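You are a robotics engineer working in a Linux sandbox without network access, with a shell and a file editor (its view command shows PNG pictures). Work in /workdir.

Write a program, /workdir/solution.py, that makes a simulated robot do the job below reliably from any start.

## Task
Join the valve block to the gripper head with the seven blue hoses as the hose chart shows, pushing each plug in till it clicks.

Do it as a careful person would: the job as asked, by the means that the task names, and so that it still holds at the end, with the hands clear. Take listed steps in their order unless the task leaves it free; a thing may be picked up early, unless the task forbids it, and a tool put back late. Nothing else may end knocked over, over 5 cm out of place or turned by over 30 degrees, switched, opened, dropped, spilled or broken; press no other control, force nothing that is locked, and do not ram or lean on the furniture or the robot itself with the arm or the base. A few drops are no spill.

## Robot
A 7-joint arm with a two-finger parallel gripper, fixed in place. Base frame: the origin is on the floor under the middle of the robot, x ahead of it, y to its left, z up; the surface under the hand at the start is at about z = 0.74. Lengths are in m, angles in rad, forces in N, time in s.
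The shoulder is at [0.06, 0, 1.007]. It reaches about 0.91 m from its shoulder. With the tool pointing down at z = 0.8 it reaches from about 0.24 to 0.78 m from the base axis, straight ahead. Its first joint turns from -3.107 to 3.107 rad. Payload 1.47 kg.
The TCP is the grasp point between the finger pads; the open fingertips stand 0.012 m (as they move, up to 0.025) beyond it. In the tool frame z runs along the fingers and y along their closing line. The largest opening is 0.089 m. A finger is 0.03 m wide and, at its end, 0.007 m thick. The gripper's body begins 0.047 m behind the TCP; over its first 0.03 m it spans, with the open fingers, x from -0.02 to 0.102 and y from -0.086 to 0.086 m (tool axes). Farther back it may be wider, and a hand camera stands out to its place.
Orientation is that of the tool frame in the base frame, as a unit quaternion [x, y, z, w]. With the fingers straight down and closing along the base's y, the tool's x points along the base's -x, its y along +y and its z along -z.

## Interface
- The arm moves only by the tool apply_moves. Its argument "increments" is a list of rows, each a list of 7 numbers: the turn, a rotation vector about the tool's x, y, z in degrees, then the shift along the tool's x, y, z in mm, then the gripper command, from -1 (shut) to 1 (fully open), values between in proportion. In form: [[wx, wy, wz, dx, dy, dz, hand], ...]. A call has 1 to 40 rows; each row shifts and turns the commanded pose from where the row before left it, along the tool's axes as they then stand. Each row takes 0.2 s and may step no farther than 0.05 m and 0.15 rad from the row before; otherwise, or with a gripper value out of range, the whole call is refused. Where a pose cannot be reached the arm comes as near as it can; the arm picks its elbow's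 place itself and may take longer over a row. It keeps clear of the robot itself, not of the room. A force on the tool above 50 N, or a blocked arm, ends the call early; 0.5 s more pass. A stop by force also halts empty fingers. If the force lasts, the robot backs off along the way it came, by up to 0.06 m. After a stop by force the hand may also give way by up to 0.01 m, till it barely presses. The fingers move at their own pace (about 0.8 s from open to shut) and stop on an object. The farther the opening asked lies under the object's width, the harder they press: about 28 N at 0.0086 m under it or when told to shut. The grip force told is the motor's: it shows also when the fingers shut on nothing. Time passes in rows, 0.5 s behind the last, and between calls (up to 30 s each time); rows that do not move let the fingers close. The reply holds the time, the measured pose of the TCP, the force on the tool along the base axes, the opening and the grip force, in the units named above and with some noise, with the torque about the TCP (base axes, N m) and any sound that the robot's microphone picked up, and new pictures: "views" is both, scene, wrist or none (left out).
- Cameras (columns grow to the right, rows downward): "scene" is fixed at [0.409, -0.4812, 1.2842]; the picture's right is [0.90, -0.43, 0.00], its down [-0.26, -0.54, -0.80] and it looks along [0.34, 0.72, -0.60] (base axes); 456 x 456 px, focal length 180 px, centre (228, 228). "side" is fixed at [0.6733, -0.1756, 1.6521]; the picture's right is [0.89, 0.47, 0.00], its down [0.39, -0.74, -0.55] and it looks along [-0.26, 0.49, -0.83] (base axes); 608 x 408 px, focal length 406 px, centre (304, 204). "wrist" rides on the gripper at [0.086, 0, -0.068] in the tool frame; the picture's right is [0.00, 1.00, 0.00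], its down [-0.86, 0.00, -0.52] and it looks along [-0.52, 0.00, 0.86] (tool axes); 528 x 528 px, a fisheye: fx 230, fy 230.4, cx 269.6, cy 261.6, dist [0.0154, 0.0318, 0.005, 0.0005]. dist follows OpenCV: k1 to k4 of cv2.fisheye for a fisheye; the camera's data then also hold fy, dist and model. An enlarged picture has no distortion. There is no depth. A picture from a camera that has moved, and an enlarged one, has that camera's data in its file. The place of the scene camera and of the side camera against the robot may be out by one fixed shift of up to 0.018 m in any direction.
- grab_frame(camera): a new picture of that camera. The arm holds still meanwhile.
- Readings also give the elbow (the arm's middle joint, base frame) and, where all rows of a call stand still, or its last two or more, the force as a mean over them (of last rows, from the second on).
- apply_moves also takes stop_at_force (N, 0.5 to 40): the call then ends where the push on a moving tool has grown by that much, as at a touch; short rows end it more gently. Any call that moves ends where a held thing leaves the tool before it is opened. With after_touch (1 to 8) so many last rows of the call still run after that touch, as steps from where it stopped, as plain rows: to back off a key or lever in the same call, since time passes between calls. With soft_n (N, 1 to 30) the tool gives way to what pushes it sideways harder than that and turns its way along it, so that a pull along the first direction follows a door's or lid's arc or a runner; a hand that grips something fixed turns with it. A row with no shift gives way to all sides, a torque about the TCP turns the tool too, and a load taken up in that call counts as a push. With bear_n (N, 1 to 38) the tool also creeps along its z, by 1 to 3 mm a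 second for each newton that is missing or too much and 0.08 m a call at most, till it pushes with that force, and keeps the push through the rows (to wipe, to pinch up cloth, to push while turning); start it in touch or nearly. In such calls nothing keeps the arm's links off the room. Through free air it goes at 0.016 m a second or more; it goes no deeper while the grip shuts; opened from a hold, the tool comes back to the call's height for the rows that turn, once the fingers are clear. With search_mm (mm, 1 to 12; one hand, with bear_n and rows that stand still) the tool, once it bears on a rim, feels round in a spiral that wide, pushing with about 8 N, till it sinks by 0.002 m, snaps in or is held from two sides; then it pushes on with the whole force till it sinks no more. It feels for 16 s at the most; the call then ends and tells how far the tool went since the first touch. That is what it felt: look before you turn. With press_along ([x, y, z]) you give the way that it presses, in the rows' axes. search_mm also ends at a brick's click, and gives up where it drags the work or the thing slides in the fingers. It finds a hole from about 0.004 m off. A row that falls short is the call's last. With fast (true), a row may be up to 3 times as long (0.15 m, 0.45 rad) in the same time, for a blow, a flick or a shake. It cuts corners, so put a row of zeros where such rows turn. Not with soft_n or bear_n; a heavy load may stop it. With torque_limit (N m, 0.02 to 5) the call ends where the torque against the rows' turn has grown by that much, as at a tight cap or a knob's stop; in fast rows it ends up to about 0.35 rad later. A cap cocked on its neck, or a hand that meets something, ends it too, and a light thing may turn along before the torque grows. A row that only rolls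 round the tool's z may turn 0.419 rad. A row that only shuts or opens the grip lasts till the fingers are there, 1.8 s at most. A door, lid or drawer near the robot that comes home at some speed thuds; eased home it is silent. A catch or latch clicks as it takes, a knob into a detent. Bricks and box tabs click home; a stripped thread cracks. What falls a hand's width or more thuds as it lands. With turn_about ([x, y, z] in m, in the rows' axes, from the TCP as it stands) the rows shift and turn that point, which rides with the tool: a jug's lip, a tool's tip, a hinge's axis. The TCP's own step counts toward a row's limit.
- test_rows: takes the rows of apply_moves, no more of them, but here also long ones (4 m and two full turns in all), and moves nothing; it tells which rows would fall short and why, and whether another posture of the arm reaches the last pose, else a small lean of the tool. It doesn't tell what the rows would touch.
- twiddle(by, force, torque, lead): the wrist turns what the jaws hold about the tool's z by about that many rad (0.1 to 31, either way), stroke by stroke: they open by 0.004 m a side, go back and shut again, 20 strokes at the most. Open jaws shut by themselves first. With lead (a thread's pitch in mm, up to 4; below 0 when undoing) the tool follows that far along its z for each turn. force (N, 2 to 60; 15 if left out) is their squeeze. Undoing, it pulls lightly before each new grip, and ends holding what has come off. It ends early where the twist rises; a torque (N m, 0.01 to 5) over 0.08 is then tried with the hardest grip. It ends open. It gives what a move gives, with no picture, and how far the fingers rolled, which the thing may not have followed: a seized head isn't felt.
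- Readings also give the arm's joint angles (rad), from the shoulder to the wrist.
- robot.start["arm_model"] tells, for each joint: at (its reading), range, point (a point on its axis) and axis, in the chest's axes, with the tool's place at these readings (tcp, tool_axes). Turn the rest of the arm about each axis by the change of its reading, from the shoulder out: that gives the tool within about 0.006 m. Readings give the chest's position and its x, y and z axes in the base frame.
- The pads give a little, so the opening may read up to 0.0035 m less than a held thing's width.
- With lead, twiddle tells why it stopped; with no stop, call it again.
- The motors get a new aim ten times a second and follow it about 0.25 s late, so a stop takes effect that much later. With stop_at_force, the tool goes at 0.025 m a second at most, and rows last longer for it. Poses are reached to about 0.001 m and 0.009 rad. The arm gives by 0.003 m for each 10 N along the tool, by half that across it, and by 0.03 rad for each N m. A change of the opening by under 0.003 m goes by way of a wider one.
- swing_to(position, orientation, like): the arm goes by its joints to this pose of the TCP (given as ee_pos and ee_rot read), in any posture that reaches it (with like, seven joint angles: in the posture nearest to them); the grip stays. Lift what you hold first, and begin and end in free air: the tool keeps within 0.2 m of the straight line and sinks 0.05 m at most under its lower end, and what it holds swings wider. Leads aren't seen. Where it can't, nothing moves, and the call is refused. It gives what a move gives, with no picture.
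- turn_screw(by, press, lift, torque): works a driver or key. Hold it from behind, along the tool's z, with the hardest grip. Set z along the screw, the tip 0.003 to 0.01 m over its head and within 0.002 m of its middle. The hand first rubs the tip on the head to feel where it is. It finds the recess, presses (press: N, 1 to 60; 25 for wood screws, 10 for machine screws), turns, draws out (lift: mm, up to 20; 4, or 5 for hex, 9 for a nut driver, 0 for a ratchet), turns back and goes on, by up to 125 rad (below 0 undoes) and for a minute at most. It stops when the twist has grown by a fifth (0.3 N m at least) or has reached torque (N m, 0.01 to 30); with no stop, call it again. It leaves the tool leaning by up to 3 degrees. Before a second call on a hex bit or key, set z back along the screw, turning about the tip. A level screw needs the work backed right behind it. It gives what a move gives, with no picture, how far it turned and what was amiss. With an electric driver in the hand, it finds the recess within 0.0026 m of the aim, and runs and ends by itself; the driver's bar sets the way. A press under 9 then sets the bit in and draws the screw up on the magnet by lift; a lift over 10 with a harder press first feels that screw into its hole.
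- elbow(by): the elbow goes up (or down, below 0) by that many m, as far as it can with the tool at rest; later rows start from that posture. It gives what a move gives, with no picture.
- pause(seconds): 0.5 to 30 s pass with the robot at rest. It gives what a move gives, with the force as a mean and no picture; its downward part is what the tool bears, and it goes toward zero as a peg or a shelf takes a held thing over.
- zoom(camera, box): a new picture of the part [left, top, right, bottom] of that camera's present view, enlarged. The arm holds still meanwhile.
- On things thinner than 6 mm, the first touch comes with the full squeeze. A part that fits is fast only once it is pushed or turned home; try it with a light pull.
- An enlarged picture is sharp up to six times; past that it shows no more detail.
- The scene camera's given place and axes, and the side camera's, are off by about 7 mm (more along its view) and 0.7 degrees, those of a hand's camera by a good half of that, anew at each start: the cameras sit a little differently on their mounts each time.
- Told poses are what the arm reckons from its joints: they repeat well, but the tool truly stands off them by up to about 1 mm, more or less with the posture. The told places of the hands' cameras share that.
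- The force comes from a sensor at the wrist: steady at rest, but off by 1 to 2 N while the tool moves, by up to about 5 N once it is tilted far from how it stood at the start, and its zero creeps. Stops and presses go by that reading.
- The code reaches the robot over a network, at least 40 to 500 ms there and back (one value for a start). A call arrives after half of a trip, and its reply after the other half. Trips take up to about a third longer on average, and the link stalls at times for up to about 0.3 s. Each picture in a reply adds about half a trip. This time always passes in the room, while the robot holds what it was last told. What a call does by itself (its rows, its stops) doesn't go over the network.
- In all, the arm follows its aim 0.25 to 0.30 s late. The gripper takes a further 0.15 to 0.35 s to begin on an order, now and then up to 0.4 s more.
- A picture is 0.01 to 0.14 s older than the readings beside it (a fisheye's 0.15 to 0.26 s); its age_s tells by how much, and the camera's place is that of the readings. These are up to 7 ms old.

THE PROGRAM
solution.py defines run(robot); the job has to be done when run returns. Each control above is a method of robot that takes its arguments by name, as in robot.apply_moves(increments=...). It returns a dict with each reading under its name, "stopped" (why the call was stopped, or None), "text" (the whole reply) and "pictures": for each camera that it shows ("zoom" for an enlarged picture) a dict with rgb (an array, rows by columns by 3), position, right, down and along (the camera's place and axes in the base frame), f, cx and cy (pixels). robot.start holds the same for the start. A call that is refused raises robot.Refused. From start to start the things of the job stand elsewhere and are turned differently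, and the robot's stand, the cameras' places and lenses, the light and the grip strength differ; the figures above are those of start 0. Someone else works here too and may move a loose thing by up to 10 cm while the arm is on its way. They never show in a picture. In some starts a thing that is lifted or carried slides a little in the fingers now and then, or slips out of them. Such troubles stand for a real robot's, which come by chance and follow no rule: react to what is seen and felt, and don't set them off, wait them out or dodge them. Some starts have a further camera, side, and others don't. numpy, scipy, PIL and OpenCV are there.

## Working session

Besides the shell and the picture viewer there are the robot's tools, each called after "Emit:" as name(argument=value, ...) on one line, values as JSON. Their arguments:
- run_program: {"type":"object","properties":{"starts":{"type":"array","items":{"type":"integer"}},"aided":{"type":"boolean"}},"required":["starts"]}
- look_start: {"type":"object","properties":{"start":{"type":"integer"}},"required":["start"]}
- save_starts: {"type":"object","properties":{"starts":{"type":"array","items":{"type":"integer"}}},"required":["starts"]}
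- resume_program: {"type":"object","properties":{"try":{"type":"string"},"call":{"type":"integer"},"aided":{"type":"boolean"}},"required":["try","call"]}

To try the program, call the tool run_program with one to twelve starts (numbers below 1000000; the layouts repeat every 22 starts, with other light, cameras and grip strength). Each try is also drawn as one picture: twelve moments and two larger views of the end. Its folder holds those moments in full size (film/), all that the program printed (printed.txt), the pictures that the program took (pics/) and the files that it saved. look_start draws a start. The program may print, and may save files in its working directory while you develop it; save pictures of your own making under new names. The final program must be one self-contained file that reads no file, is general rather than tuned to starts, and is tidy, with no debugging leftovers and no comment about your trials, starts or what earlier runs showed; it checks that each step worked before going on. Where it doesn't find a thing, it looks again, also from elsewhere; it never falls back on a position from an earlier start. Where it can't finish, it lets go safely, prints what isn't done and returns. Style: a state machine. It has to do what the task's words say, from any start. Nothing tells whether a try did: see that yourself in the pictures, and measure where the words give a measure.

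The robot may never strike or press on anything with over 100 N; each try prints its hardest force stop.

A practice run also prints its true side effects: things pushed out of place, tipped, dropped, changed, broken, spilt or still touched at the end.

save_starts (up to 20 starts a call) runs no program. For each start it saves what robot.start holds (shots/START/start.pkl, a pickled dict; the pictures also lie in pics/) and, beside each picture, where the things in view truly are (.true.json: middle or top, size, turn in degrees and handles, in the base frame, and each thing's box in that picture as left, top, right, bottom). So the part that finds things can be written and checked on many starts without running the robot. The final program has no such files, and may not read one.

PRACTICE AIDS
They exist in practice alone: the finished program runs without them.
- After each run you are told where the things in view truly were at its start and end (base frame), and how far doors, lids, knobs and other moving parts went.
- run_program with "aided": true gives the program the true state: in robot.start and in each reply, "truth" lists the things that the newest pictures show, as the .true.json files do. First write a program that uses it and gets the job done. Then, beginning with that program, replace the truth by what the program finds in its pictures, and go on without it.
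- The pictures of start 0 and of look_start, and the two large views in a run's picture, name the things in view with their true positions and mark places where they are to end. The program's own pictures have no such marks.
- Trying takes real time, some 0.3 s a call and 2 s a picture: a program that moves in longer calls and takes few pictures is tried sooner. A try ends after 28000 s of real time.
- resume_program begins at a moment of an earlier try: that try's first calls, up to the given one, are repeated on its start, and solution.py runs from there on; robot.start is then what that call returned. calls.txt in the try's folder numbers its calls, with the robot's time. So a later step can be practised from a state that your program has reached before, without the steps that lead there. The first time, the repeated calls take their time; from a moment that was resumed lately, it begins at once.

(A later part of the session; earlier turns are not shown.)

Emit:
run_program(starts=[2021,129,151,173,195,2040])

```text
start 2021: the program ran to its end; ended at 575 s after 568 calls; force stops 0; side effects: air hose a on the floor; air hose b on the floor; picture: runs/032_start2021/film.png
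truly, at the start (base frame, m): blue air hose middle [0.31, 0.223, 0.743]; hose plug middle [0.114, 0.414, 0.747], turned 45.0 degrees; hose plug middle [0.504, 0.03, 0.747], turned -135.0 degrees; blue air hose middle [0.204, 0.302, 0.743]; hose plug middle [0.015, 0.5, 0.747], turned 44.0 degrees; hose plug middle [0.392, 0.104, 0.747], turned -136.0 degrees; blue air hose middle [0.425, 0.219, 0.744]; hose plug middle [0.22, 0.39, 0.747], turned 35.0 degrees; hose plug middle [0.663, 0.088, 0.747], turned -123.0 degrees; blue air hose middle [0.31, 0.441, 0.746]; hose plug middle [0.156, 0.639, 0.747], turned 47.0 degrees; hose plug middle [0.272, 0.226, 0.75], turned 123.0 degrees; blue air hose middle [0.348, 0.202, 0.734]; hose plug middle [0.184, 0.219, 0.619], turned -156.0 degrees; hose plug middle [0.535, 0.051, 0.747], turned -146.0 degrees; blue air hose middle [0.31, 0.408, 0.743]
truly, at the end (base frame, m): blue air hose middle [0.328, 0.273, 0.756]; hose plug middle [0.363, 0.511, 0.788], turned 135.0 degrees; hose plug middle [0.446, 0.043, 0.747], turned 41.0 degrees; blue air hose middle [0.333, 0.287, 0.752]; hose plug middle [0.391, 0.483, 0.788], turned -45.0 degrees; hose plug middle [0.484, 0.103, 0.747], turned -124.0 degrees; blue air hose middle [0.398, 0.217, 0.753]; hose plug middle [0.42, 0.455, 0.788], turned -46.0 degrees; hose plug middle [0.533, -0.003, 0.747], turned -130.0 degrees; blue air hose middle [0.257, 0.436, 0.751]; hose plug middle [0.278, 0.596, 0.788], turned -45.0 degrees; hose plug middle [0.138, 0.456, 0.747], turned 32.0 degrees; blue air hose middle [0.472, 0.086, 0.003]; hose plug middle [0.425, -0.017, 0.007], turned 126.0 degrees; hose plug middle [0.389, -0.046, 0.007], turned 174.0 degrees; blue air hose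 middle [0.349, 0.377, 0.753]
Chart: 1-C, 2-A, 3-B, 4-F, 5-D, 6-G, 7-E
Not done: no try helped any more
Ports without a fast plug: 1, A, B, C, D, E, F, G

start 129: the program ran to its end; ended at 770 s after 690 calls; force stops 0; side effects: air hose a on the floor; air hose b on the floor; picture: runs/032_start129/film.png
truly, at the start (base frame, m): blue air hose middle [0.31, 0.223, 0.743]; hose plug middle [0.114, 0.414, 0.747], turned 45.0 degrees; hose plug middle [0.504, 0.03, 0.747], turned -135.0 degrees; blue air hose middle [0.204, 0.302, 0.743]; hose plug middle [0.015, 0.5, 0.747], turned 44.0 degrees; hose plug middle [0.392, 0.104, 0.747], turned -136.0 degrees; blue air hose middle [0.425, 0.219, 0.744]; hose plug middle [0.22, 0.39, 0.747], turned 35.0 degrees; hose plug middle [0.663, 0.088, 0.747], turned -123.0 degrees; blue air hose middle [0.31, 0.441, 0.746]; hose plug middle [0.156, 0.639, 0.747], turned 47.0 degrees; hose plug middle [0.272, 0.226, 0.75], turned 123.0 degrees; blue air hose middle [0.348, 0.202, 0.734]; hose plug middle [0.184, 0.219, 0.619], turned -156.0 degrees; hose plug middle [0.535, 0.051, 0.747], turned -146.0 degrees; blue air hose middle [0.31, 0.408, 0.743]
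truly, at the end (base frame, m): blue air hose middle [0.362, 0.272, 0.753]; hose plug middle [0.363, 0.511, 0.788], turned -45.0 degrees; hose plug middle [0.475, 0.029, 0.747], turned -154.0 degrees; blue air hose middle [0.301, 0.265, 0.751]; hose plug middle [0.391, 0.483, 0.788], turned -45.0 degrees; hose plug middle [0.411, 0.067, 0.747], turned -117.0 degrees; blue air hose middle [0.412, 0.213, 0.754]; hose plug middle [0.42, 0.455, 0.788], turned -44.0 degrees; hose plug middle [0.563, 0.012, 0.747], turned -114.0 degrees; blue air hose middle [0.262, 0.432, 0.751]; hose plug middle [0.278, 0.596, 0.788], turned -45.0 degrees; hose plug middle [0.154, 0.447, 0.747], turned 27.0 degrees; blue air hose middle [0.529, -0.009, 0.004]; hose plug middle [0.474, -0.034, 0.007], turned 173.0 degrees; hose plug middle [0.391, -0.107, 0.007], turned 78.0 degrees; blue air hose middle [0.348, 0.376, 0.752]
Chart: 1-C, 2-A, 3-B, 4-F, 5-D, 6-G, 7-E
Not done: no try helped any more
Ports without a fast plug: 1, A, B, C, D, E, F, G

start 151: the program ran to its end; ended at 784 s after 601 calls; force stops 0; side effects: air hose a on the floor; picture: runs/032_start151/film.png
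truly, at the start (base frame, m): blue air hose middle [0.31, 0.223, 0.743]; hose plug middle [0.114, 0.414, 0.747], turned 45.0 degrees; hose plug middle [0.504, 0.03, 0.747], turned -135.0 degrees; blue air hose middle [0.204, 0.303, 0.743]; hose plug middle [0.015, 0.5, 0.747], turned 44.0 degrees; hose plug middle [0.392, 0.104, 0.747], turned -136.0 degrees; blue air hose middle [0.425, 0.219, 0.744]; hose plug middle [0.22, 0.39, 0.747], turned 35.0 degrees; hose plug middle [0.663, 0.088, 0.747], turned -123.0 degrees; blue air hose middle [0.31, 0.441, 0.746]; hose plug middle [0.156, 0.639, 0.747], turned 47.0 degrees; hose plug middle [0.272, 0.226, 0.75], turned 123.0 degrees; blue air hose middle [0.348, 0.202, 0.734]; hose plug middle [0.184, 0.219, 0.619], turned -156.0 degrees; hose plug middle [0.535, 0.051, 0.747], turned -146.0 degrees; blue air hose middle [0.309, 0.408, 0.743]
truly, at the end (base frame, m): blue air hose middle [0.377, 0.282, 0.752]; hose plug middle [0.363, 0.512, 0.788], turned -45.0 degrees; hose plug middle [0.565, 0.14, 0.747], turned -92.0 degrees; blue air hose middle [0.311, 0.266, 0.752]; hose plug middle [0.42, 0.455, 0.788], turned -45.0 degrees; hose plug middle [0.429, 0.091, 0.747], turned -115.0 degrees; blue air hose middle [0.406, 0.263, 0.752]; hose plug middle [0.391, 0.483, 0.788], turned -45.0 degrees; hose plug middle [0.603, 0.123, 0.747], turned -98.0 degrees; blue air hose middle [0.266, 0.432, 0.751]; hose plug middle [0.278, 0.596, 0.788], turned -45.0 degrees; hose plug middle [0.163, 0.446, 0.747], turned 27.0 degrees; blue air hose middle [0.347, 0.163, 0.016]; hose plug middle [0.245, 0.192, 0.007], turned -52.0 degrees; hose plug middle [0.198, 0.044, 0.053], turned -73.0 degrees; blue air hose middle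 [0.348, 0.377, 0.752]
Chart: 1-C, 2-A, 3-B, 4-F, 5-D, 6-G, 7-E
Not done: no try helped any more
Ports without a fast plug: 1, A, B, C, D, E, F, G

start 173: the program ran to its end; ended at 2024 s after 1255 calls; force stops 2, the hardest at 58 N; side effects: none; picture: runs/032_start173/film.png
truly, at the start (base frame, m): blue air hose middle [0.31, 0.223, 0.743]; hose plug middle [0.114, 0.414, 0.747], turned 45.0 degrees; hose plug middle [0.504, 0.03, 0.747], turned -135.0 degrees; blue air hose middle [0.204, 0.302, 0.743]; hose plug middle [0.015, 0.5, 0.747], turned 44.0 degrees; hose plug middle [0.392, 0.104, 0.747], turned -136.0 degrees; blue air hose middle [0.425, 0.219, 0.744]; hose plug middle [0.22, 0.39, 0.747], turned 35.0 degrees; hose plug middle [0.663, 0.088, 0.747], turned -123.0 degrees; blue air hose middle [0.31, 0.441, 0.746]; hose plug middle [0.156, 0.639, 0.747], turned 47.0 degrees; hose plug middle [0.272, 0.226, 0.75], turned 123.0 degrees; blue air hose middle [0.348, 0.202, 0.734]; hose plug middle [0.184, 0.219, 0.619], turned -156.0 degrees; hose plug middle [0.535, 0.051, 0.747], turned -146.0 degrees; blue air hose middle [0.31, 0.408, 0.743]
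truly, at the end (base frame, m): blue air hose middle [0.422, 0.32, 0.765]; hose plug middle [0.363, 0.511, 0.788], turned -45.0 degrees; hose plug middle [0.575, 0.299, 0.788], turned -45.0 degrees; blue air hose middle [0.447, 0.307, 0.774]; hose plug middle [0.391, 0.483, 0.788], turned -45.0 degrees; hose plug middle [0.66, 0.215, 0.788], turned -46.0 degrees; blue air hose middle [0.439, 0.345, 0.784]; hose plug middle [0.631, 0.243, 0.788], turned -47.0 degrees; hose plug middle [0.335, 0.539, 0.788], turned 136.0 degrees; blue air hose middle [0.351, 0.412, 0.766]; hose plug middle [0.25, 0.624, 0.788], turned -44.0 degrees; hose plug middle [0.547, 0.328, 0.788], turned -46.0 degrees; blue air hose middle [0.441, 0.316, 0.779]; hose plug middle [0.603, 0.271, 0.788], turned 135.0 degrees; hose plug middle [0.42, 0.455, 0.788], turned -5.0 degrees; blue air hose middle [0.32, 0.403, 0.758]
Chart: 1-C, 2-A, 3-B, 4-F, 5-D, 6-G, 7-E
Trying anew: the fingers did not get round the plug
Trying anew: the fingers did not get round the plug
Trying anew: the arm was stopped on its way
Trying anew: the arm was stopped on its way
Trying anew: the arm was stopped on its way
Trying anew: the arm was stopped on its way
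Trying anew: the arm was stopped on its way
All seven hoses are joined as the chart shows; every plug held a light pull.

start 195: the program ran to its end; ended at 684 s after 588 calls; force stops 0; side effects: air hose a on the floor; air hose b on the floor; picture: runs/032_start195/film.png
truly, at the start (base frame, m): blue air hose middle [0.31, 0.223, 0.743]; hose plug middle [0.114, 0.414, 0.747], turned 45.0 degrees; hose plug middle [0.504, 0.03, 0.747], turned -135.0 degrees; blue air hose middle [0.204, 0.302, 0.743]; hose plug middle [0.015, 0.5, 0.747], turned 44.0 degrees; hose plug middle [0.392, 0.104, 0.747], turned -136.0 degrees; blue air hose middle [0.425, 0.219, 0.744]; hose plug middle [0.22, 0.39, 0.747], turned 35.0 degrees; hose plug middle [0.663, 0.088, 0.747], turned -123.0 degrees; blue air hose middle [0.31, 0.441, 0.746]; hose plug middle [0.156, 0.639, 0.747], turned 47.0 degrees; hose plug middle [0.272, 0.226, 0.75], turned 123.0 degrees; blue air hose middle [0.348, 0.202, 0.734]; hose plug middle [0.184, 0.219, 0.619], turned -156.0 degrees; hose plug middle [0.535, 0.051, 0.747], turned -146.0 degrees; blue air hose middle [0.31, 0.408, 0.743]
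truly, at the end (base frame, m): blue air hose middle [0.371, 0.267, 0.752]; hose plug middle [0.363, 0.511, 0.788], turned -45.0 degrees; hose plug middle [0.499, 0.033, 0.747], turned -139.0 degrees; blue air hose middle [0.31, 0.249, 0.75]; hose plug middle [0.42, 0.455, 0.788], turned -45.0 degrees; hose plug middle [0.413, 0.068, 0.747], turned -109.0 degrees; blue air hose middle [0.419, 0.257, 0.751]; hose plug middle [0.391, 0.483, 0.788], turned -45.0 degrees; hose plug middle [0.614, 0.103, 0.747], turned -101.0 degrees; blue air hose middle [0.261, 0.431, 0.751]; hose plug middle [0.278, 0.596, 0.788], turned -45.0 degrees; hose plug middle [0.153, 0.442, 0.747], turned 29.0 degrees; blue air hose middle [0.383, 0.124, 0.005]; hose plug middle [0.415, 0.033, 0.007], turned 159.0 degrees; hose plug middle [0.32, -0.051, 0.007], turned -178.0 degrees; blue air hose middle [0.347, 0.377, 0.752]
Chart: 1-C, 2-A, 3-B, 4-F, 5-D, 6-G, 7-E
Trying anew: the fingers did not get round the plug
Not done: no try helped any more
Ports without a fast plug: 1, A, B, C, D, E, F, G

start 2040: the program ran to its end; ended at 885 s after 635 calls; force stops 0; side effects: none; picture: runs/032_start2040/film.png
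truly, at the start (base frame, m): blue air hose middle [0.349, 0.166, 0.743]; hose plug middle [0.161, 0.364, 0.747], turned 43.0 degrees; hose plug middle [0.536, -0.034, 0.747], turned -137.0 degrees; blue air hose middle [0.312, 0.238, 0.743]; hose plug middle [0.119, 0.432, 0.747], turned 45.0 degrees; hose plug middle [0.504, 0.043, 0.747], turned -135.0 degrees; blue air hose middle [0.472, 0.156, 0.743]; hose plug middle [0.264, 0.334, 0.747], turned 49.0 degrees; hose plug middle [0.678, -0.024, 0.747], turned -131.0 degrees; blue air hose middle [0.427, 0.321, 0.743]; hose plug middle [0.279, 0.549, 0.747], turned 43.0 degrees; hose plug middle [0.57, 0.088, 0.747], turned -147.0 degrees; blue air hose middle [0.541, 0.266, 0.744]; hose plug middle [0.374, 0.479, 0.747], turned 47.0 degrees; hose plug middle [0.694, 0.039, 0.747], turned -143.0 degrees; blue air hose middle [0.452, 0.389, 0.745]
truly, at the end (base frame, m): blue air hose middle [0.473, 0.241, 0.764]; hose plug middle [0.434, 0.441, 0.788], turned -45.0 degrees; hose plug middle [0.646, 0.228, 0.788], turned -45.0 degrees; blue air hose middle [0.519, 0.209, 0.767]; hose plug middle [0.462, 0.412, 0.788], turned -45.0 degrees; hose plug middle [0.731, 0.144, 0.788], turned -45.0 degrees; blue air hose middle [0.5, 0.196, 0.759]; hose plug middle [0.49, 0.384, 0.788], turned -45.0 degrees; hose plug middle [0.674, 0.2, 0.788], turned -45.0 degrees; blue air hose middle [0.41, 0.344, 0.761]; hose plug middle [0.321, 0.554, 0.788], turned -45.0 degrees; hose plug middle [0.617, 0.257, 0.788], turned -46.0 degrees; blue air hose middle [0.491, 0.267, 0.762]; hose plug middle [0.406, 0.469, 0.788], turned -45.0 degrees; hose plug middle [0.702, 0.172, 0.788], turned -47.0 degrees; blue air hose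 middle [0.398, 0.344, 0.76]
Chart: 1-C, 2-A, 3-B, 4-F, 5-D, 6-G, 7-E
All seven hoses are joined as the chart shows; every plug held a light pull.
```

```bash
cd /workdir && ls runs | tail -20 && wc -l src/*
```

```text
028_start2010
029_start2005
030_start2005
030_start2011
030_start2012
030_start2013
030_start2014
030_start2015
030_start2016
030_start2017
030_start2018
030_start2019
030_start2020
030_start2021
032_start129
032_start151
032_start173
032_start195
032_start2021
032_start2040
    37 src/p0_dbg.py
   400 src/p1_base.py
   141 src/p2_blocks.py
    65 src/p2b_chart.py
   127 src/p3_plugs.py
    88 src/p4_table.py
   256 src/p5_hoses.py
   315 src/p6_grips.py
   693 src/p9_job.py
  2122 total
```

```bash
cd /workdir && cat src/p9_job.py
```

```text
# --------------------------------------------------------------------------- the job

SAFE_Z = TABLE_Z + 0.12           # with the TCP this high, the hand's body clears the blocks
VIEWPOINTS = [(0.0, 0.2), (0.08, 0.16), (-0.08, 0.16), (0.0, 0.12)]
MOST_LOOKS = 24                   # for one port
MOST_SETBACKS = 80                # in the whole job
BAD_PICTURE = (ValueError, IndexError, QhullError)    # what a fit raises when nothing shows
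ON_RIM = 0.0105                   # a plug farther from home than this has not entered the bore
ORDER = [(VALVES, k) for k in reversed(range(PORTS))] + [(HEAD, k) for k in range(PORTS)]


def reachable(pose):
    """The pose, drawn toward the shoulder if the arm cannot stretch that far."""
    return pose.moved(min(0.0, 1.2 * (pose.spare_reach() - 0.003)) * heading(bearing(pose.p)))


def camera_pose(eye, yaw, tilt):
    """The pose that puts the camera there, or a little farther out where that is cramped."""
    radius = np.linalg.norm((eye - SHOULDER)[:2])
    if abs(wrap(yaw - bearing(eye))) < 1.2:
        eye = eye + max(0.0, 0.39 - radius) * heading(bearing(eye))
    return Pose.placing(CAMERA_AT, eye, tool_axes(yaw, np.radians(tilt)))


def port_name(port):
    return "ABCDEFG"[port[1]] if port[0] == HEAD else str(port[1] + 1)


class Job:
    """The state machine.  Each state is a method that returns the next one."""

    def __init__(self, robot):
        self.robot = robot
        self.arm = Arm(robot)
        self.bench = self.labels = self.chart = None
        self.table, self.plugs = None, []
        self.fast = set()                 # the ports whose plugs clicked and held a pull
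        self.port = self.wanted = None    # the port to fill next, and the plug for it
        self.plug = self.clutter = None   # the plug that is handled, and what lies around it
        self.grip = self.held = None      # how it is taken, and its pose in the tool frame
        self.tried = []                   # the grips tried since a port was last filled
        self.looks = 0                    # and the looks taken since then

    # ----- finding the blocks and the chart

    def find_blocks(self):
        arm = self.arm
        rough = find_hose_bundle(arm.first_view)
        way = bearing(rough.centre if rough else arm.pose.p)
        for turn, out in zip((0.0, 0.5, -0.5, 1.0, -1.0, 1.6, -1.6), itertools.cycle((0.06, 0.12, 0.0))):
            eye = at_height(SHOULDER + 0.42 * heading(way + turn), TABLE_Z + 0.48)
            arm.swing(camera_pose(eye, way + turn, 15))
            arm.rest()
            rough = find_hose_bundle(arm.picture())
            if rough is None:
                continue
            arm.move(camera_pose(rough.spot(0, out, TABLE_Z + 0.46), rough.yaw, 20), settle=1)
            views = [arm.zoom(patch(rough.spot(right, -0.15, TABLE_Z + PORT_HEIGHT), rough.right,
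                                    rough.inward, 0.19, 0.15)) for right in (-0.34, 0, 0.34)]
            blocks = find_port_rows(views, rough)
            if len(blocks) == 2 and self.measure(blocks):
                return self.study_chart
        raise GiveUp("the valve block and the gripper head were not found")

    def measure(self, blocks):
        """Places the ports exactly, from the front and with the hand turned round."""
        arm, sightings, self.labels = self.arm, [], []

        def sight(block):
            views = [arm.zoom(patch(block.centre + 0.012 * UP + right * block.right, block.right,
                                    UP, 0.08, 0.032)) for right in (-0.065, 0.065)]
            found = [(view, block, find_nuts(view, block)) for view in views]
            sightings.extend(sighting for sighting in found if sighting[2])
            return views

        fronts = []
        for block in blocks:
            arm.move(camera_pose(block.spot(0, 0.16, TABLE_Z + 0.25), block.yaw, 20), settle=1)
            fronts.append(sight(block))
        arm.set_opening(0.014)
        for block, turn in zip(blocks[::-1], (-2.2, 2.2)):
            eye = block.spot(0, 0.17, TABLE_Z + 0.26)
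            twist = np.clip(wrap(block.yaw - bearing(eye)) + turn, -2.5, 2.5)
            arm.swing(camera_pose(eye, bearing(eye) + twist, 5))
            arm.rest()
            sight(block)
        counts = [sum(len(nuts) for _, seen, nuts in sightings if seen is block) for block in blocks]
        if min(counts) < PORTS or calibrate(arm.mount, blocks, sightings) > 0.001:
            arm.mount[:] = 0
            return False
        self.bench = Bench(*blocks)
        self.labels = [port_labels(views, block) for views, block in zip(fronts, blocks)]
        log('mount', arm.mount, counts, 'shoulder', self.bench.local(SHOULDER))  #DBG
        return True

    def study_chart(self):
        arm, bench = self.arm, self.bench
        grid = chart_grid(bench)
        for right, out in ((0, 0.07), (-0.12, 0.03), (0.12, 0.03), (0, 0.12)):
            arm.swing(camera_pose(bench.spot(right, out, TABLE_Z + 0.51), bench.yaw, 50))
            arm.rest()
            wide = arm.zoom(patch(bench.spot(right, -0.25, TABLE_Z + 0.21), bench.right, UP, 0.33, 0.05))
            cells = [middle + side * half for middle, half in find_dashes(wide, grid) for side in (-6, 6)]
            if cells:
                self.chart = (read_chart(arm.zoom(grid.points(cells)), grid, self.labels)
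                              or read_chart(wide, grid, self.labels))
            if self.chart:
                print("Chart:", ", ".join(f"{port_name((VALVES, valve))}-{port_name((HEAD, head))}"
                                          for valve, head in enumerate(self.chart)))
                return self.look
        raise GiveUp("the hose chart could not be read")

    # ----- looking and choosing

    def look(self):
        """Maps the table from above; each further look for the same port is from elsewhere."""
        arm, bench = self.arm, self.bench
        if self.looks >= MOST_LOOKS:
            raise GiveUp("no try helped any more")
        right, out = VIEWPOINTS[self.looks % len(VIEWPOINTS)]
        self.looks += 1
        self.rise()
        pose = camera_pose(bench.spot(right, out, TABLE_Z + 0.51), bench.yaw, 15)
        self.travel(pose)
        if arm.elbow_aside():
            arm.swing(pose)
        arm.rest()
        checkpoint(self)  #DBG
        views = [arm.zoom(patch(bench.spot(right, out, TABLE_Z), bench.right, bench.inward, half, 0.1))
                 for right, half in ((-0.39, 0.15), (-0.122, 0.128), (0.122, 0.128), (0.39, 0.15))
                 for out in (0.07, 0.26)]
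        self.table = TableMap(views, Grid.around(bench.spot(0, 0.16, TABLE_Z + 0.003), bench.right,
                                                 -bench.inward, 1.1, 0.44, 0.0005))
        dump('over', bench=bench, views=views, chart=self.chart)  #DBG
        self.plugs = read_table(self.table, bench, self.chart, self.fast, self.plugs)
        report(self)  #DBG
        return self.choose

    def choose(self):
        bench = self.bench
        self.fast &= bench.filled
        self.port = next((port for port in ORDER if port not in self.fast), None)
        if self.port is None:
            return self.finish
        if self.port in bench.filled:
            self.wanted = self.plug = next(plug for plug in self.plugs if plug.port == self.port)
            self.clutter = Clutter(self.plugs, self.plug)
            return self.take_in_port
        self.wanted = plug = self.next_for_valves() if self.port[0] == VALVES else self.next_for_head()
        log('WANT', port_name(self.port), plug and bench.local(plug.centre), plug and plug.sure)  #DBG
        for other in self.at_risk():
            if len(self.tried) < 10 and (state := self.plan_shift(other)):
                return state
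        if plug is None:
            return self.look
        doubtful = self.port[0] == HEAD and plug.sure < 0.6 * UNLIKELY * (1 - (self.looks / 20) ** 2)
        if doubtful and self.looks < 3:
            return self.look
        clutter = Clutter(self.plugs, plug)
        grip = None if doubtful else self.best(seating_grips(bench, clutter, plug, self.port))
        if grip is None or grip.cost > 1.3 + 0.4 * len(self.tried):
            stuck = grip is None and len(self.tried) % 4 == 3
            for other in self.in_the_way(plug) * stuck + [plug]:
                if state := self.plan_shift(other):
                    return state
        if grip is None:
            return self.look
        self.plug, self.clutter, self.grip = plug, clutter, grip
        return self.take

    def next_for_valves(self):
        """The left end of a loose hose: one that is easy to take, whose hose will lie well, and
        that leaves the others time to be taken before hoses come to lie over them.  A hose that
        hangs over the table's edge comes first, since it cannot fall once it is plugged in."""
        bench = self.bench
        mouth = bench.plug_before(self.port).centre

        def effort(plug):
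            grip = self.best(seating_grips(bench, Clutter(self.plugs, plug), plug, self.port))
            rights = sorted(bench.local(other.centre)[0] for other in left if other is not plug)[::-1]
            buried = sum(max(0.0, right + turn * PORT_PITCH + 0.06 - bench.right_of(self.port))
                         for turn, right in enumerate(rights))
            return (min(grip.cost if grip else 3, 3) + 3 * (plug.sure < 0.5 * UNLIKELY) + 120 * buried
                    - 12 * math.dist(plug.hose[-1], mouth))

        free = [plug for plug in self.plugs if plug.port is None
                and not (plug.mate and plug.mate.port and plug.mate.port[0] == VALVES)]
        half_done = [plug for plug in free if plug.mate and plug.mate.port]
        for plug in half_done:
            if plug.mate.port == (HEAD, self.chart[self.port[1]]):
                return plug
        free = [plug for plug in free if plug not in half_done]
        left = [plug for plug in free if (plug.hose[-1] - plug.centre) @ bench.right > 0]
        hanging = [plug for plug in free if plug.mate and plug.mate.hidden]
        return min(hanging or left or free, key=effort, default=None)

    def next_for_head(self):
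        """The free end of the hose that the chart names."""
        valve = (VALVES, self.chart.index(self.port[1]))
        plug = next(plug for plug in self.plugs if plug.port == valve).mate
        return plug if plug and plug.port is None else None

    def at_risk(self):
        """The plugs to move before the port is filled: first those that may go over the table's
        edge, then those that hang there from a port, then those that its hose would shut in;
        each time the outermost first."""
        bench = self.bench
        mouth = bench.right_of(self.port)

        def shut_in(plug):
            right, out, _ = bench.local(plug.centre)
            if plug is not self.wanted and bench.under_hoses(plug.centre, [self.port]):
                return True
            return (out < 0.06 and 0 < right / mouth < 1 + 0.12 / abs(mouth)
                    and not seating_grips(bench, Clutter([plug], plug), plug, self.port))

        loose = sorted((plug for plug in self.plugs if plug.port is None),
                       key=lambda plug: -bench.local(plug.centre)[1] - overhang(bench, plug)[1])
        return ([plug for plug in loose if bench.at_brink(plug) and not plug.hidden and plug is not self.wanted]
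                + [plug for plug in loose if plug.hidden and plug.mate.port]
                + [plug for plug in loose if shut_in(plug)])

    def in_the_way(self, plug):
        """The loose plugs whose bodies or hoses come close to this one, the closest first."""
        def distance(other):
            line = np.vstack([other.at(np.array([PLUG_TIP, 0])), other.hose[:len(other.hose) * 2 // 3]])
            return np.linalg.norm((line - plug.at(GRIP_ALONG))[:, :2], axis=1).min()

        return sorted((other for other in self.plugs
                       if other is not plug and other.port is None and distance(other) < 0.035),
                      key=distance)

    def best(self, grips):
        return cheapest(grips, self.tried)

    def plan_shift(self, plug):
        """The state that brings this plug to a better place or, if that is hard, one that is in
        its way; or None."""
        least, chosen = np.inf, None
        for moved in [plug] + self.in_the_way(plug):
            clutter = Clutter(self.plugs, moved)
            extra = 0.0 if moved is plug else 1 + 0.4 * len(self.tried)
            for grips, state in ((shifting_grips, self.shift_by_plug), (hose_grips, self.shift_by_hose),
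                                 (rakes, self.rake)):
                grip = self.best(grips(self.bench, clutter, moved))
                grip and log('shift', self.bench.local(moved.centre), state.__name__, grip.cost, extra)  #DBG
                if grip and grip.cost + extra < least:
                    least, chosen = grip.cost + extra, state
                    self.plug, self.clutter, self.grip = moved, clutter, grip
            if least < 2.5:
                break
        return chosen

    # ----- moving

    def travel(self, pose):
        """Goes to the pose through free air."""
        arm = self.arm
        if not arm.move(*turning_path(arm.pose, pose)) or math.dist(arm.pose.p, pose.p) > 0.01:
            log('travel fell short', pose.p, pose.spare_reach())  #DBG
            self.rise()
            arm.swing(reachable(Pose(at_height(pose.p, max(pose.p[2], SAFE_Z + 0.08)), pose.axes)))
            arm.move(pose)

    def rise(self):
        """Goes up till the whole hand but the fingers is above the blocks."""
        arm = self.arm
        for _ in range(3):
            if arm.pose.p[2] < SAFE_Z:
                arm.move(reachable(Pose(at_height(arm.pose.p, SAFE_Z + 0.01), arm.pose.axes)))

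    def hover(self, pose):
        """Comes down to the pose from above."""
        self.travel(reachable(Pose(at_height(pose.p, SAFE_Z + 0.01), pose.axes)))
        self.arm.move(pose, settle=2)
        if math.dist(self.arm.pose.p, pose.p) > 0.004:
            raise Trouble("the arm does not get there")

    def lead(self, held, goal, lift, **options):
        """Carries a plug that is held so to the goal: up, across and down, as low and as straight
        as the blocks allow, and without tugging at the hose's other plug."""
        arm, bench, mate = self.arm, self.bench, self.plug.mate
        hose = HOSE_LENGTH - 0.03 - held.p @ held.axes[:, 0]

        def slack(pose):
            if mate and mate.port:
                away = pose.p - mate.at(-0.06)
                most = np.sqrt(max(hose ** 2 - away[2] ** 2, 0.05 ** 2))
                pose = pose.moved(min(0.0, most - np.linalg.norm(away[:2])) * unit(at_height(away, 0)))
            return reachable(pose)

        def route(z, detour):
            up, over = (slack(Pose(at_height(pose.p, z), pose.axes)) for pose in (arm.pose, goal))
            away = up.moved(-detour * bench.inward)
< truncated lines 295-382 >
            raise Trouble("the plug is not between the fingers")

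    def check_hand(self):
        """Looks how the plug sits in the fingers, in case it has slid."""
        arm = self.arm
        self.check_width()
        axis = arm.pose.axes @ unit(self.held.axes[:, 0] * [1, 0, 1])
        guess = Plug(arm.pose.to_room(self.held.p * [1, 0, 1]), yaw_of(axis), np.arcsin(axis[2]))
        views = [arm.zoom(guess.box(0.009))]
        doubt = (0.004, 0.001, 0.002, 0.02, 0.1)
        seen, share = locate_plug(views, [replace(guess, pitch=guess.pitch + turn)
                                          for turn in (0, 0.12, -0.12)], doubt)
        if share < 0.6:
            slid = [replace(guess, centre=guess.at(along), pitch=guess.pitch + turn)
                    for along in (-0.007, 0, 0.007) for turn in (0, 0.25, -0.25, 0.5, -0.5)]
            seen, share = locate_plug(views, [seen] + slid, doubt)
        near, near_share = fit_plug(views, guess, doubt, (0.0012, 0.0008, 0.0005, 0.0005))
        if near_share > share - 0.04:
            seen, share = near, near_share
        log('in hand', share, arm.width, guess.frame.to_local(seen.centre), np.degrees([seen.yaw - guess.yaw, seen.pitch - guess.pitch]))  #DBG
        dump('hand', view=views[0], guess=guess, pose=arm.pose, seen=seen)  #DBG
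        if share < 0.4:
            raise Trouble("the plug does not sit well in the fingers")
        # One picture tells well only what has moved across its line of sight.
        across = np.cross(seen.at(PLUG_TIP) - guess.at(PLUG_TIP), unit(guess.at(PLUG_TIP) - views[0].pose.p))
        self.held = in_hand(arm.pose, seen if np.linalg.norm(across) > 0.0018 else guess)

    def take(self):
        seen, clutter = self.close_look()
        grip = self.best_now(seating_grips(self.bench, clutter, seen, self.port))
        if grip is None or grip.cost > self.grip.cost + 0.7 + 0.3 * len(self.tried):
            return self.move_plug(seen, clutter)
        self.close_on(grip)
        return self.carry

    def best_now(self, grips):
        """The cheapest grip for which the hand, low beside the blocks, need not turn round."""
        ahead = self.arm.pose.axes[:, 0]
        return cheapest([grip for grip in grips if grip.pose.axes[:, 0] @ ahead > 0.7], self.tried[:-1])

    # ----- making room

    def shift_by_plug(self):
        return self.move_plug(*self.close_look())

    def move_plug(self, seen, clutter):
        grip = self.best_now(shifting_grips(self.bench, clutter, seen))
        if grip is None:
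            raise Trouble("there is no room for the fingers")
        self.close_on(grip)
        return self.lay_down

    def shift_by_hose(self):
        arm, grip = self.arm, self.grip
        self.tried.append(grip)
        arm.set_opening(grip.opening)
        self.hover(grip.pose.moved(0.03 * UP))
        self.set_down(grip.pose.moved(hose_offset(arm, grip.pose)))
        arm.grip(0)
        if not 0.0015 < arm.width < 0.0055:
            raise Trouble("the hose is not between the fingers")
        self.held = in_hand(arm.pose, grip.plug)
        return self.lay_down

    def rake(self):
        """Draws a hose away from the block with the shut fingers."""
        arm, bench, pose = self.arm, self.bench, self.grip.pose
        self.tried.append(self.grip)
        arm.set_opening(0)
        self.hover(pose.moved(0.02 * UP - 0.06 * pose.axes[:, 2]))
        arm.move(pose.moved(0.02 * UP - 0.008 * pose.axes[:, 2]), stop_at_force=8)
        arm.move(pose.moved(0.02 * UP), stop_at_force=3)
        self.set_down(pose)
        stroke = 0.085 - bench.local(arm.pose.to_room([0, 0, FINGERTIP]))[1]
        arm.move(Pose(arm.pose.p - stroke * bench.inward, pose.axes), stop_at_force=8)
        arm.move(arm.pose.moved(0.004 * bench.inward + 0.02 * UP))
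        return self.look

    def lay_down(self):
        """Lays what the fingers hold in a free place on the table, the plug first."""
        arm, bench, held = self.arm, self.bench, self.held
        self.held = None
        opening = round(arm.width + 0.008, 3)
        ports = bench.filled if self.plug is self.wanted else bench.filled | {self.port}
        place = resting_place(bench, self.clutter, self.plug, held, arm.pose.twist(), ports,
                              [grip.plug.centre for grip in self.tried])
        goal = carrying(held, place) if place else self.grip.pose
        log('lay down', place and bench.local(place.centre), place and np.degrees(wrap(place.yaw - bench.yaw)), abs(held.p[0]))  #DBG
        goal = goal.moved(max(0.0005, 0.002 - over_table(goal, opening)) * UP)
        free = abs(held.p[0])
        droop = free ** 3 / (free ** 2 + 0.0105)
        landing = goal.moved(max(0.0, free - 0.09) * unit(at_height(goal.axes @ held.p, 0)) + droop * UP)
        self.lead(held, landing.moved(0.015 * UP), 0.015, stop_at_force=7)
        arm.move(goal.moved(0.015 * UP), step=0.02)
        arm.move(goal, stop_at_force=4)
        arm.grip(opening)
        if place:
            self.plug.centre, self.plug.yaw = place.centre, place.yaw
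        return self.look

    # ----- plugging in

    def before_port(self, out):
        pose = self.bench.seating(self.port, self.held, slack=0.003)
        if pose is None:
            raise Trouble("the plug cannot be pushed home as it is held")
        return pose.moved((SEATED - out) * self.bench.blocks[self.port[0]].inward)

    def depth(self):
        """How far the held plug still is from being home."""
        return self.bench.blocks[self.port[0]].local(self.arm.pose.to_room(self.held.p))[1] - SEATED

    def carry(self):
        arm = self.arm
        backward = -0.015 * at_height(arm.pose.axes[:, 0], 0)
        if self.bench.allows(arm.pose.moved(backward), RELEASE_OPENING, 0.001):
            arm.move(arm.pose.moved(backward + 0.01 * UP))
        self.lead(self.held, self.before_port(0.075), 0.035)
        return self.insert

    def insert(self):
        arm = self.arm
        for force in (16, 20, 24):
            self.check_hand()
            arm.move(self.before_port(0.036), step=0.03)
            arm.move(self.before_port(0.027))
            arm.clicked = False
            if self.push_home(force):
                return self.release
            self.draw_out()
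        raise Trouble(f"the plug did not click into port {port_name(self.port)}")

    def push_home(self, force):
        """Feels the plug into the bore and pushes it home, rocking it if it jams.  Tells whether
        it clicked and then held a light pull."""
        arm, inward = self.arm, self.bench.blocks[self.port[0]].inward
        arm.press(force * inward, arm.still_rows(3), search_mm=5)
        self.dbg('search')  #DBG
        for angle in (0.0, 0.08, -0.08, 0.15, -0.12, 0.0):
            self.rock(force * inward, 0.0 if arm.clicked else angle)
            caught = arm.clicked
            if not caught and self.depth() > ON_RIM:
                break
            # A side load binds the plug, and the catch takes a little before it is right home.
            give = np.clip(0.0003 * (arm.force - (arm.force @ inward) * inward), -0.002, 0.002)
            arm.press((force + 1) * inward, arm.rows([arm.pose.moved(give)], 0.01, 0.02) + arm.still_rows(6))
            self.dbg('give')  #DBG
            if caught:
                break
        arm.press(2 * inward, arm.still_rows(3))
        self.dbg('ease')  #DBG
        if not arm.clicked:
            return False
        home = self.depth()
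        arm.press(-3 * inward, arm.still_rows(3))
        self.dbg('pull')  #DBG
        return self.depth() < home + 0.002

    def rock(self, push, angle):
        """Bears on the plug while the hand tilts about its nipple and back."""
        arm = self.arm
        nipple = self.held.to_room([BODY_FRONT + 0.007, 0, 0])
        rocked = Pose.placing(nipple, arm.pose.to_room(nipple),
                              turned(angle * np.cross(unit(push), UP)) @ arm.pose.axes)
        if angle >= 0 or self.bench.clearance(rocked, 2 * PLUG_RADIUS) > 0:
            arm.press(push, arm.rows([rocked, arm.pose], 0.01, 0.02) + arm.still_rows(4))
            self.dbg('rock%.2f' % angle)  #DBG

    def dbg(self, what):  #DBG
        f = self.bench.plug_before(self.port).frame  #DBG
        log('pressed', what, self.arm.clicked, 1000 * f.to_local(self.arm.pose.to_room(self.held.p)), 'F', self.arm.force @ f.axes)  #DBG
    #DBG
    def draw_out(self):
        arm = self.arm
        arm.move(arm.pose.moved((self.depth() - 0.025) * self.bench.inward), step=0.005)
        self.check_width()
        arm.move(self.before_port(0.075), step=0.02, settle=1)

    def take_in_port(self):
        """Takes hold of a plug that was left in its port untried, and pushes it home."""
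        arm, bench = self.arm, self.bench
        bench.filled.remove(self.port)
        held = usual_hold(min(seating_tilts(bench, self.port)))
        pose = bench.seating(self.port, held)
        pose = pose.moved(min(0.0, (self.plug.centre - pose.to_room(held.p)) @ bench.inward) * bench.inward)
        arm.set_opening(RELEASE_OPENING)
        self.hover(pose.moved(-0.03 * pose.axes[:, 2] - 0.006 * bench.inward))
        self.close_on(Grip(pose, RELEASE_OPENING, 0.0, replace(self.plug, centre=pose.to_room(held.p)),
                           2 * PLUG_RADIUS))
        if self.push_home(18):
            return self.release
        self.draw_out()
        self.plug.port = None
        return self.insert

    def release(self):
        arm, bench = self.arm, self.bench
        self.fast.add(self.port)
        seated = bench.plug_before(self.port)
        self.plug.centre, self.plug.yaw = seated.centre, seated.yaw
        self.held, self.tried, self.looks = None, [], 0
        arm.grip(RELEASE_OPENING)
        arm.move(arm.pose.moved(-0.03 * arm.pose.axes[:, 2] - 0.006 * bench.inward), step=0.02)
        return self.look

    # ----- trouble and the end

    def recover(self):
        """Empties the hand and starts from a fresh look."""
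        arm = self.arm
        if self.chart is None:
            return self.find_blocks
        if self.held is not None and arm.hand == -1 and arm.width > 0.0115 and self.height() > 0.01:
            return self.lay_down
        self.let_go()
        return self.look

    def height(self):
        return over_table(self.arm.pose, 2 * PLUG_RADIUS)

    def let_go(self):
        """Lowers whatever is held till it rests, and opens the fingers."""
        arm = self.arm
        self.held = None
        if arm.hand == -1 and arm.width > 0.0015:
            if self.height() > 0.01:
                arm.move(arm.pose.moved((0.005 - self.height()) * UP), stop_at_force=3)
            arm.grip(arm.width + 0.008)
        if arm.pose.p[2] < SAFE_Z and self.bench.local(arm.pose.p)[1] < 0.1:
            arm.move(arm.pose.moved(0.02 * UP - 0.005 * self.bench.inward))

    def finish(self):
        """Checks every hose against the chart."""
        joined = {plug.port: plug.mate and plug.mate.port for plug in self.plugs}
        wrong = [valve for valve, head in enumerate(self.chart) if joined[VALVES, valve] != (HEAD, head)]
        if not wrong:
            print("All seven hoses are joined as the chart shows; every plug held a light pull.")
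            return None
        if self.looks < len(VIEWPOINTS):
            return self.look
        raise GiveUp("these valves' hoses could not be traced to the ports that the chart shows: "
                     + ", ".join(port_name((VALVES, valve)) for valve in wrong))

    def give_up(self, why):
        print("Not done:", why)
        print("Ports without a fast plug:",
              ", ".join(port_name(port) for port in ORDER if port not in self.fast) or "none")
        self.let_go()
        self.rise()


def hose_offset(arm, pose):
    """Looks down between the fingers: how far the hose lies to the side of where it should."""
    middle = at_height(pose.p, TABLE_Z + 0.004)
    grid = Grid.around(middle, pose.axes[:, 1], pose.axes[:, 0], 0.02, 0.024, 0.0002)
    image, _ = arm.zoom(patch(middle, grid.right, grid.down, 0.025, 0.025)).warp(grid)
    blue = blueness(image).mean(axis=0)
    asides = grid.offsets()[0][0]
    score = ndimage.gaussian_filter1d(blue - blue.min(), 6) * np.exp(-0.5 * (asides / 0.006) ** 2)
    log('hose offset', asides[np.argmax(score)], score.max())  #DBG
    if score.max() < 0.08:
        raise Trouble("the hose is not where it was")
    return asides[np.argmax(score)] * grid.right


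def plug_in_port(table, bench, port):
    """The plug that shows in this port, as far out as it stands."""
    guesses = [bench.plug_before(port, SEATED + proud) for proud in (0.0, 0.005, 0.01)]
    return locate_plug([table.best_view(guesses[0].centre)], guesses, (0.004, 0.001, 0.0001, 0.02, 0.001))[0]


def read_table(table, bench, chart, fast, earlier):
    """All plugs, seated and loose, with their hoses."""
    bench.edge = bench.local(table.edge)[1]
    seated = [bench.plug_before(port) if port in fast else plug_in_port(table, bench, port) for port in ORDER
              if max(table.shows(bench.plug_before(port, SEATED + proud)) for proud in (0.0, 0.008))
              > (0.55 if port in fast else 0.78)]
    bench.filled = {plug.port for plug in seated}
    collars = [table.cells(plug.at(PLUG_TAIL)) for plug in seated]
    loose = [plug for plug in table.plugs()
             if all(math.dist(table.cells(plug.at(PLUG_TAIL)), collar) * table.grid.step > 0.008
                    for collar in collars)
             and bench.local(plug.at(PLUG_TAIL))[1] < bench.edge
             and (bench.local(plug.at(PLUG_TAIL))[1] > 0 or abs(bench.local(plug.centre)[0]) > 0.38)]
    plugs = (seated + loose)[:2 * PORTS]
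    log('plugs', len(seated), len(loose), [p.dbg for p in loose[-2:]])  #DBG
    if len(plugs) < PORTS:
        raise Trouble("the hoses do not show")
    # Finished hoses were traced before they were plugged in; only the last check leaves that aside.
    joins = [{(VALVES, valve), (HEAD, head)} for valve, head in enumerate(chart)] if loose else []
    finished = np.array([[{a.port, b.port} in joins for a in plugs] for b in plugs])
    trace_hoses(table, plugs, remembered_costs(plugs, earlier) - 0.5 * UNLIKELY * finished)
    return plugs + hanging_ends(table, plugs)


def run(robot):
    LIVE[0] = True  #DBG
    job = Job(robot)
    state, setbacks = job.find_blocks, 0
    state = resume(job) or state  #DBG
    while state:
        log('STATE', state.__name__)  #DBG
        try:
            state = state()
        except (Trouble, robot.Refused, *BAD_PICTURE) as trouble:
            print("Trying anew:", trouble)
            log('TROUBLE', trouble, '' if isinstance(trouble, Trouble) else __import__('traceback').format_exc())  #DBG
            setbacks += 1
            state = job.recover if setbacks < MOST_SETBACKS else job.give_up("too many steps went wrong")
        except GiveUp as why:
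            state = job.give_up(why)
```

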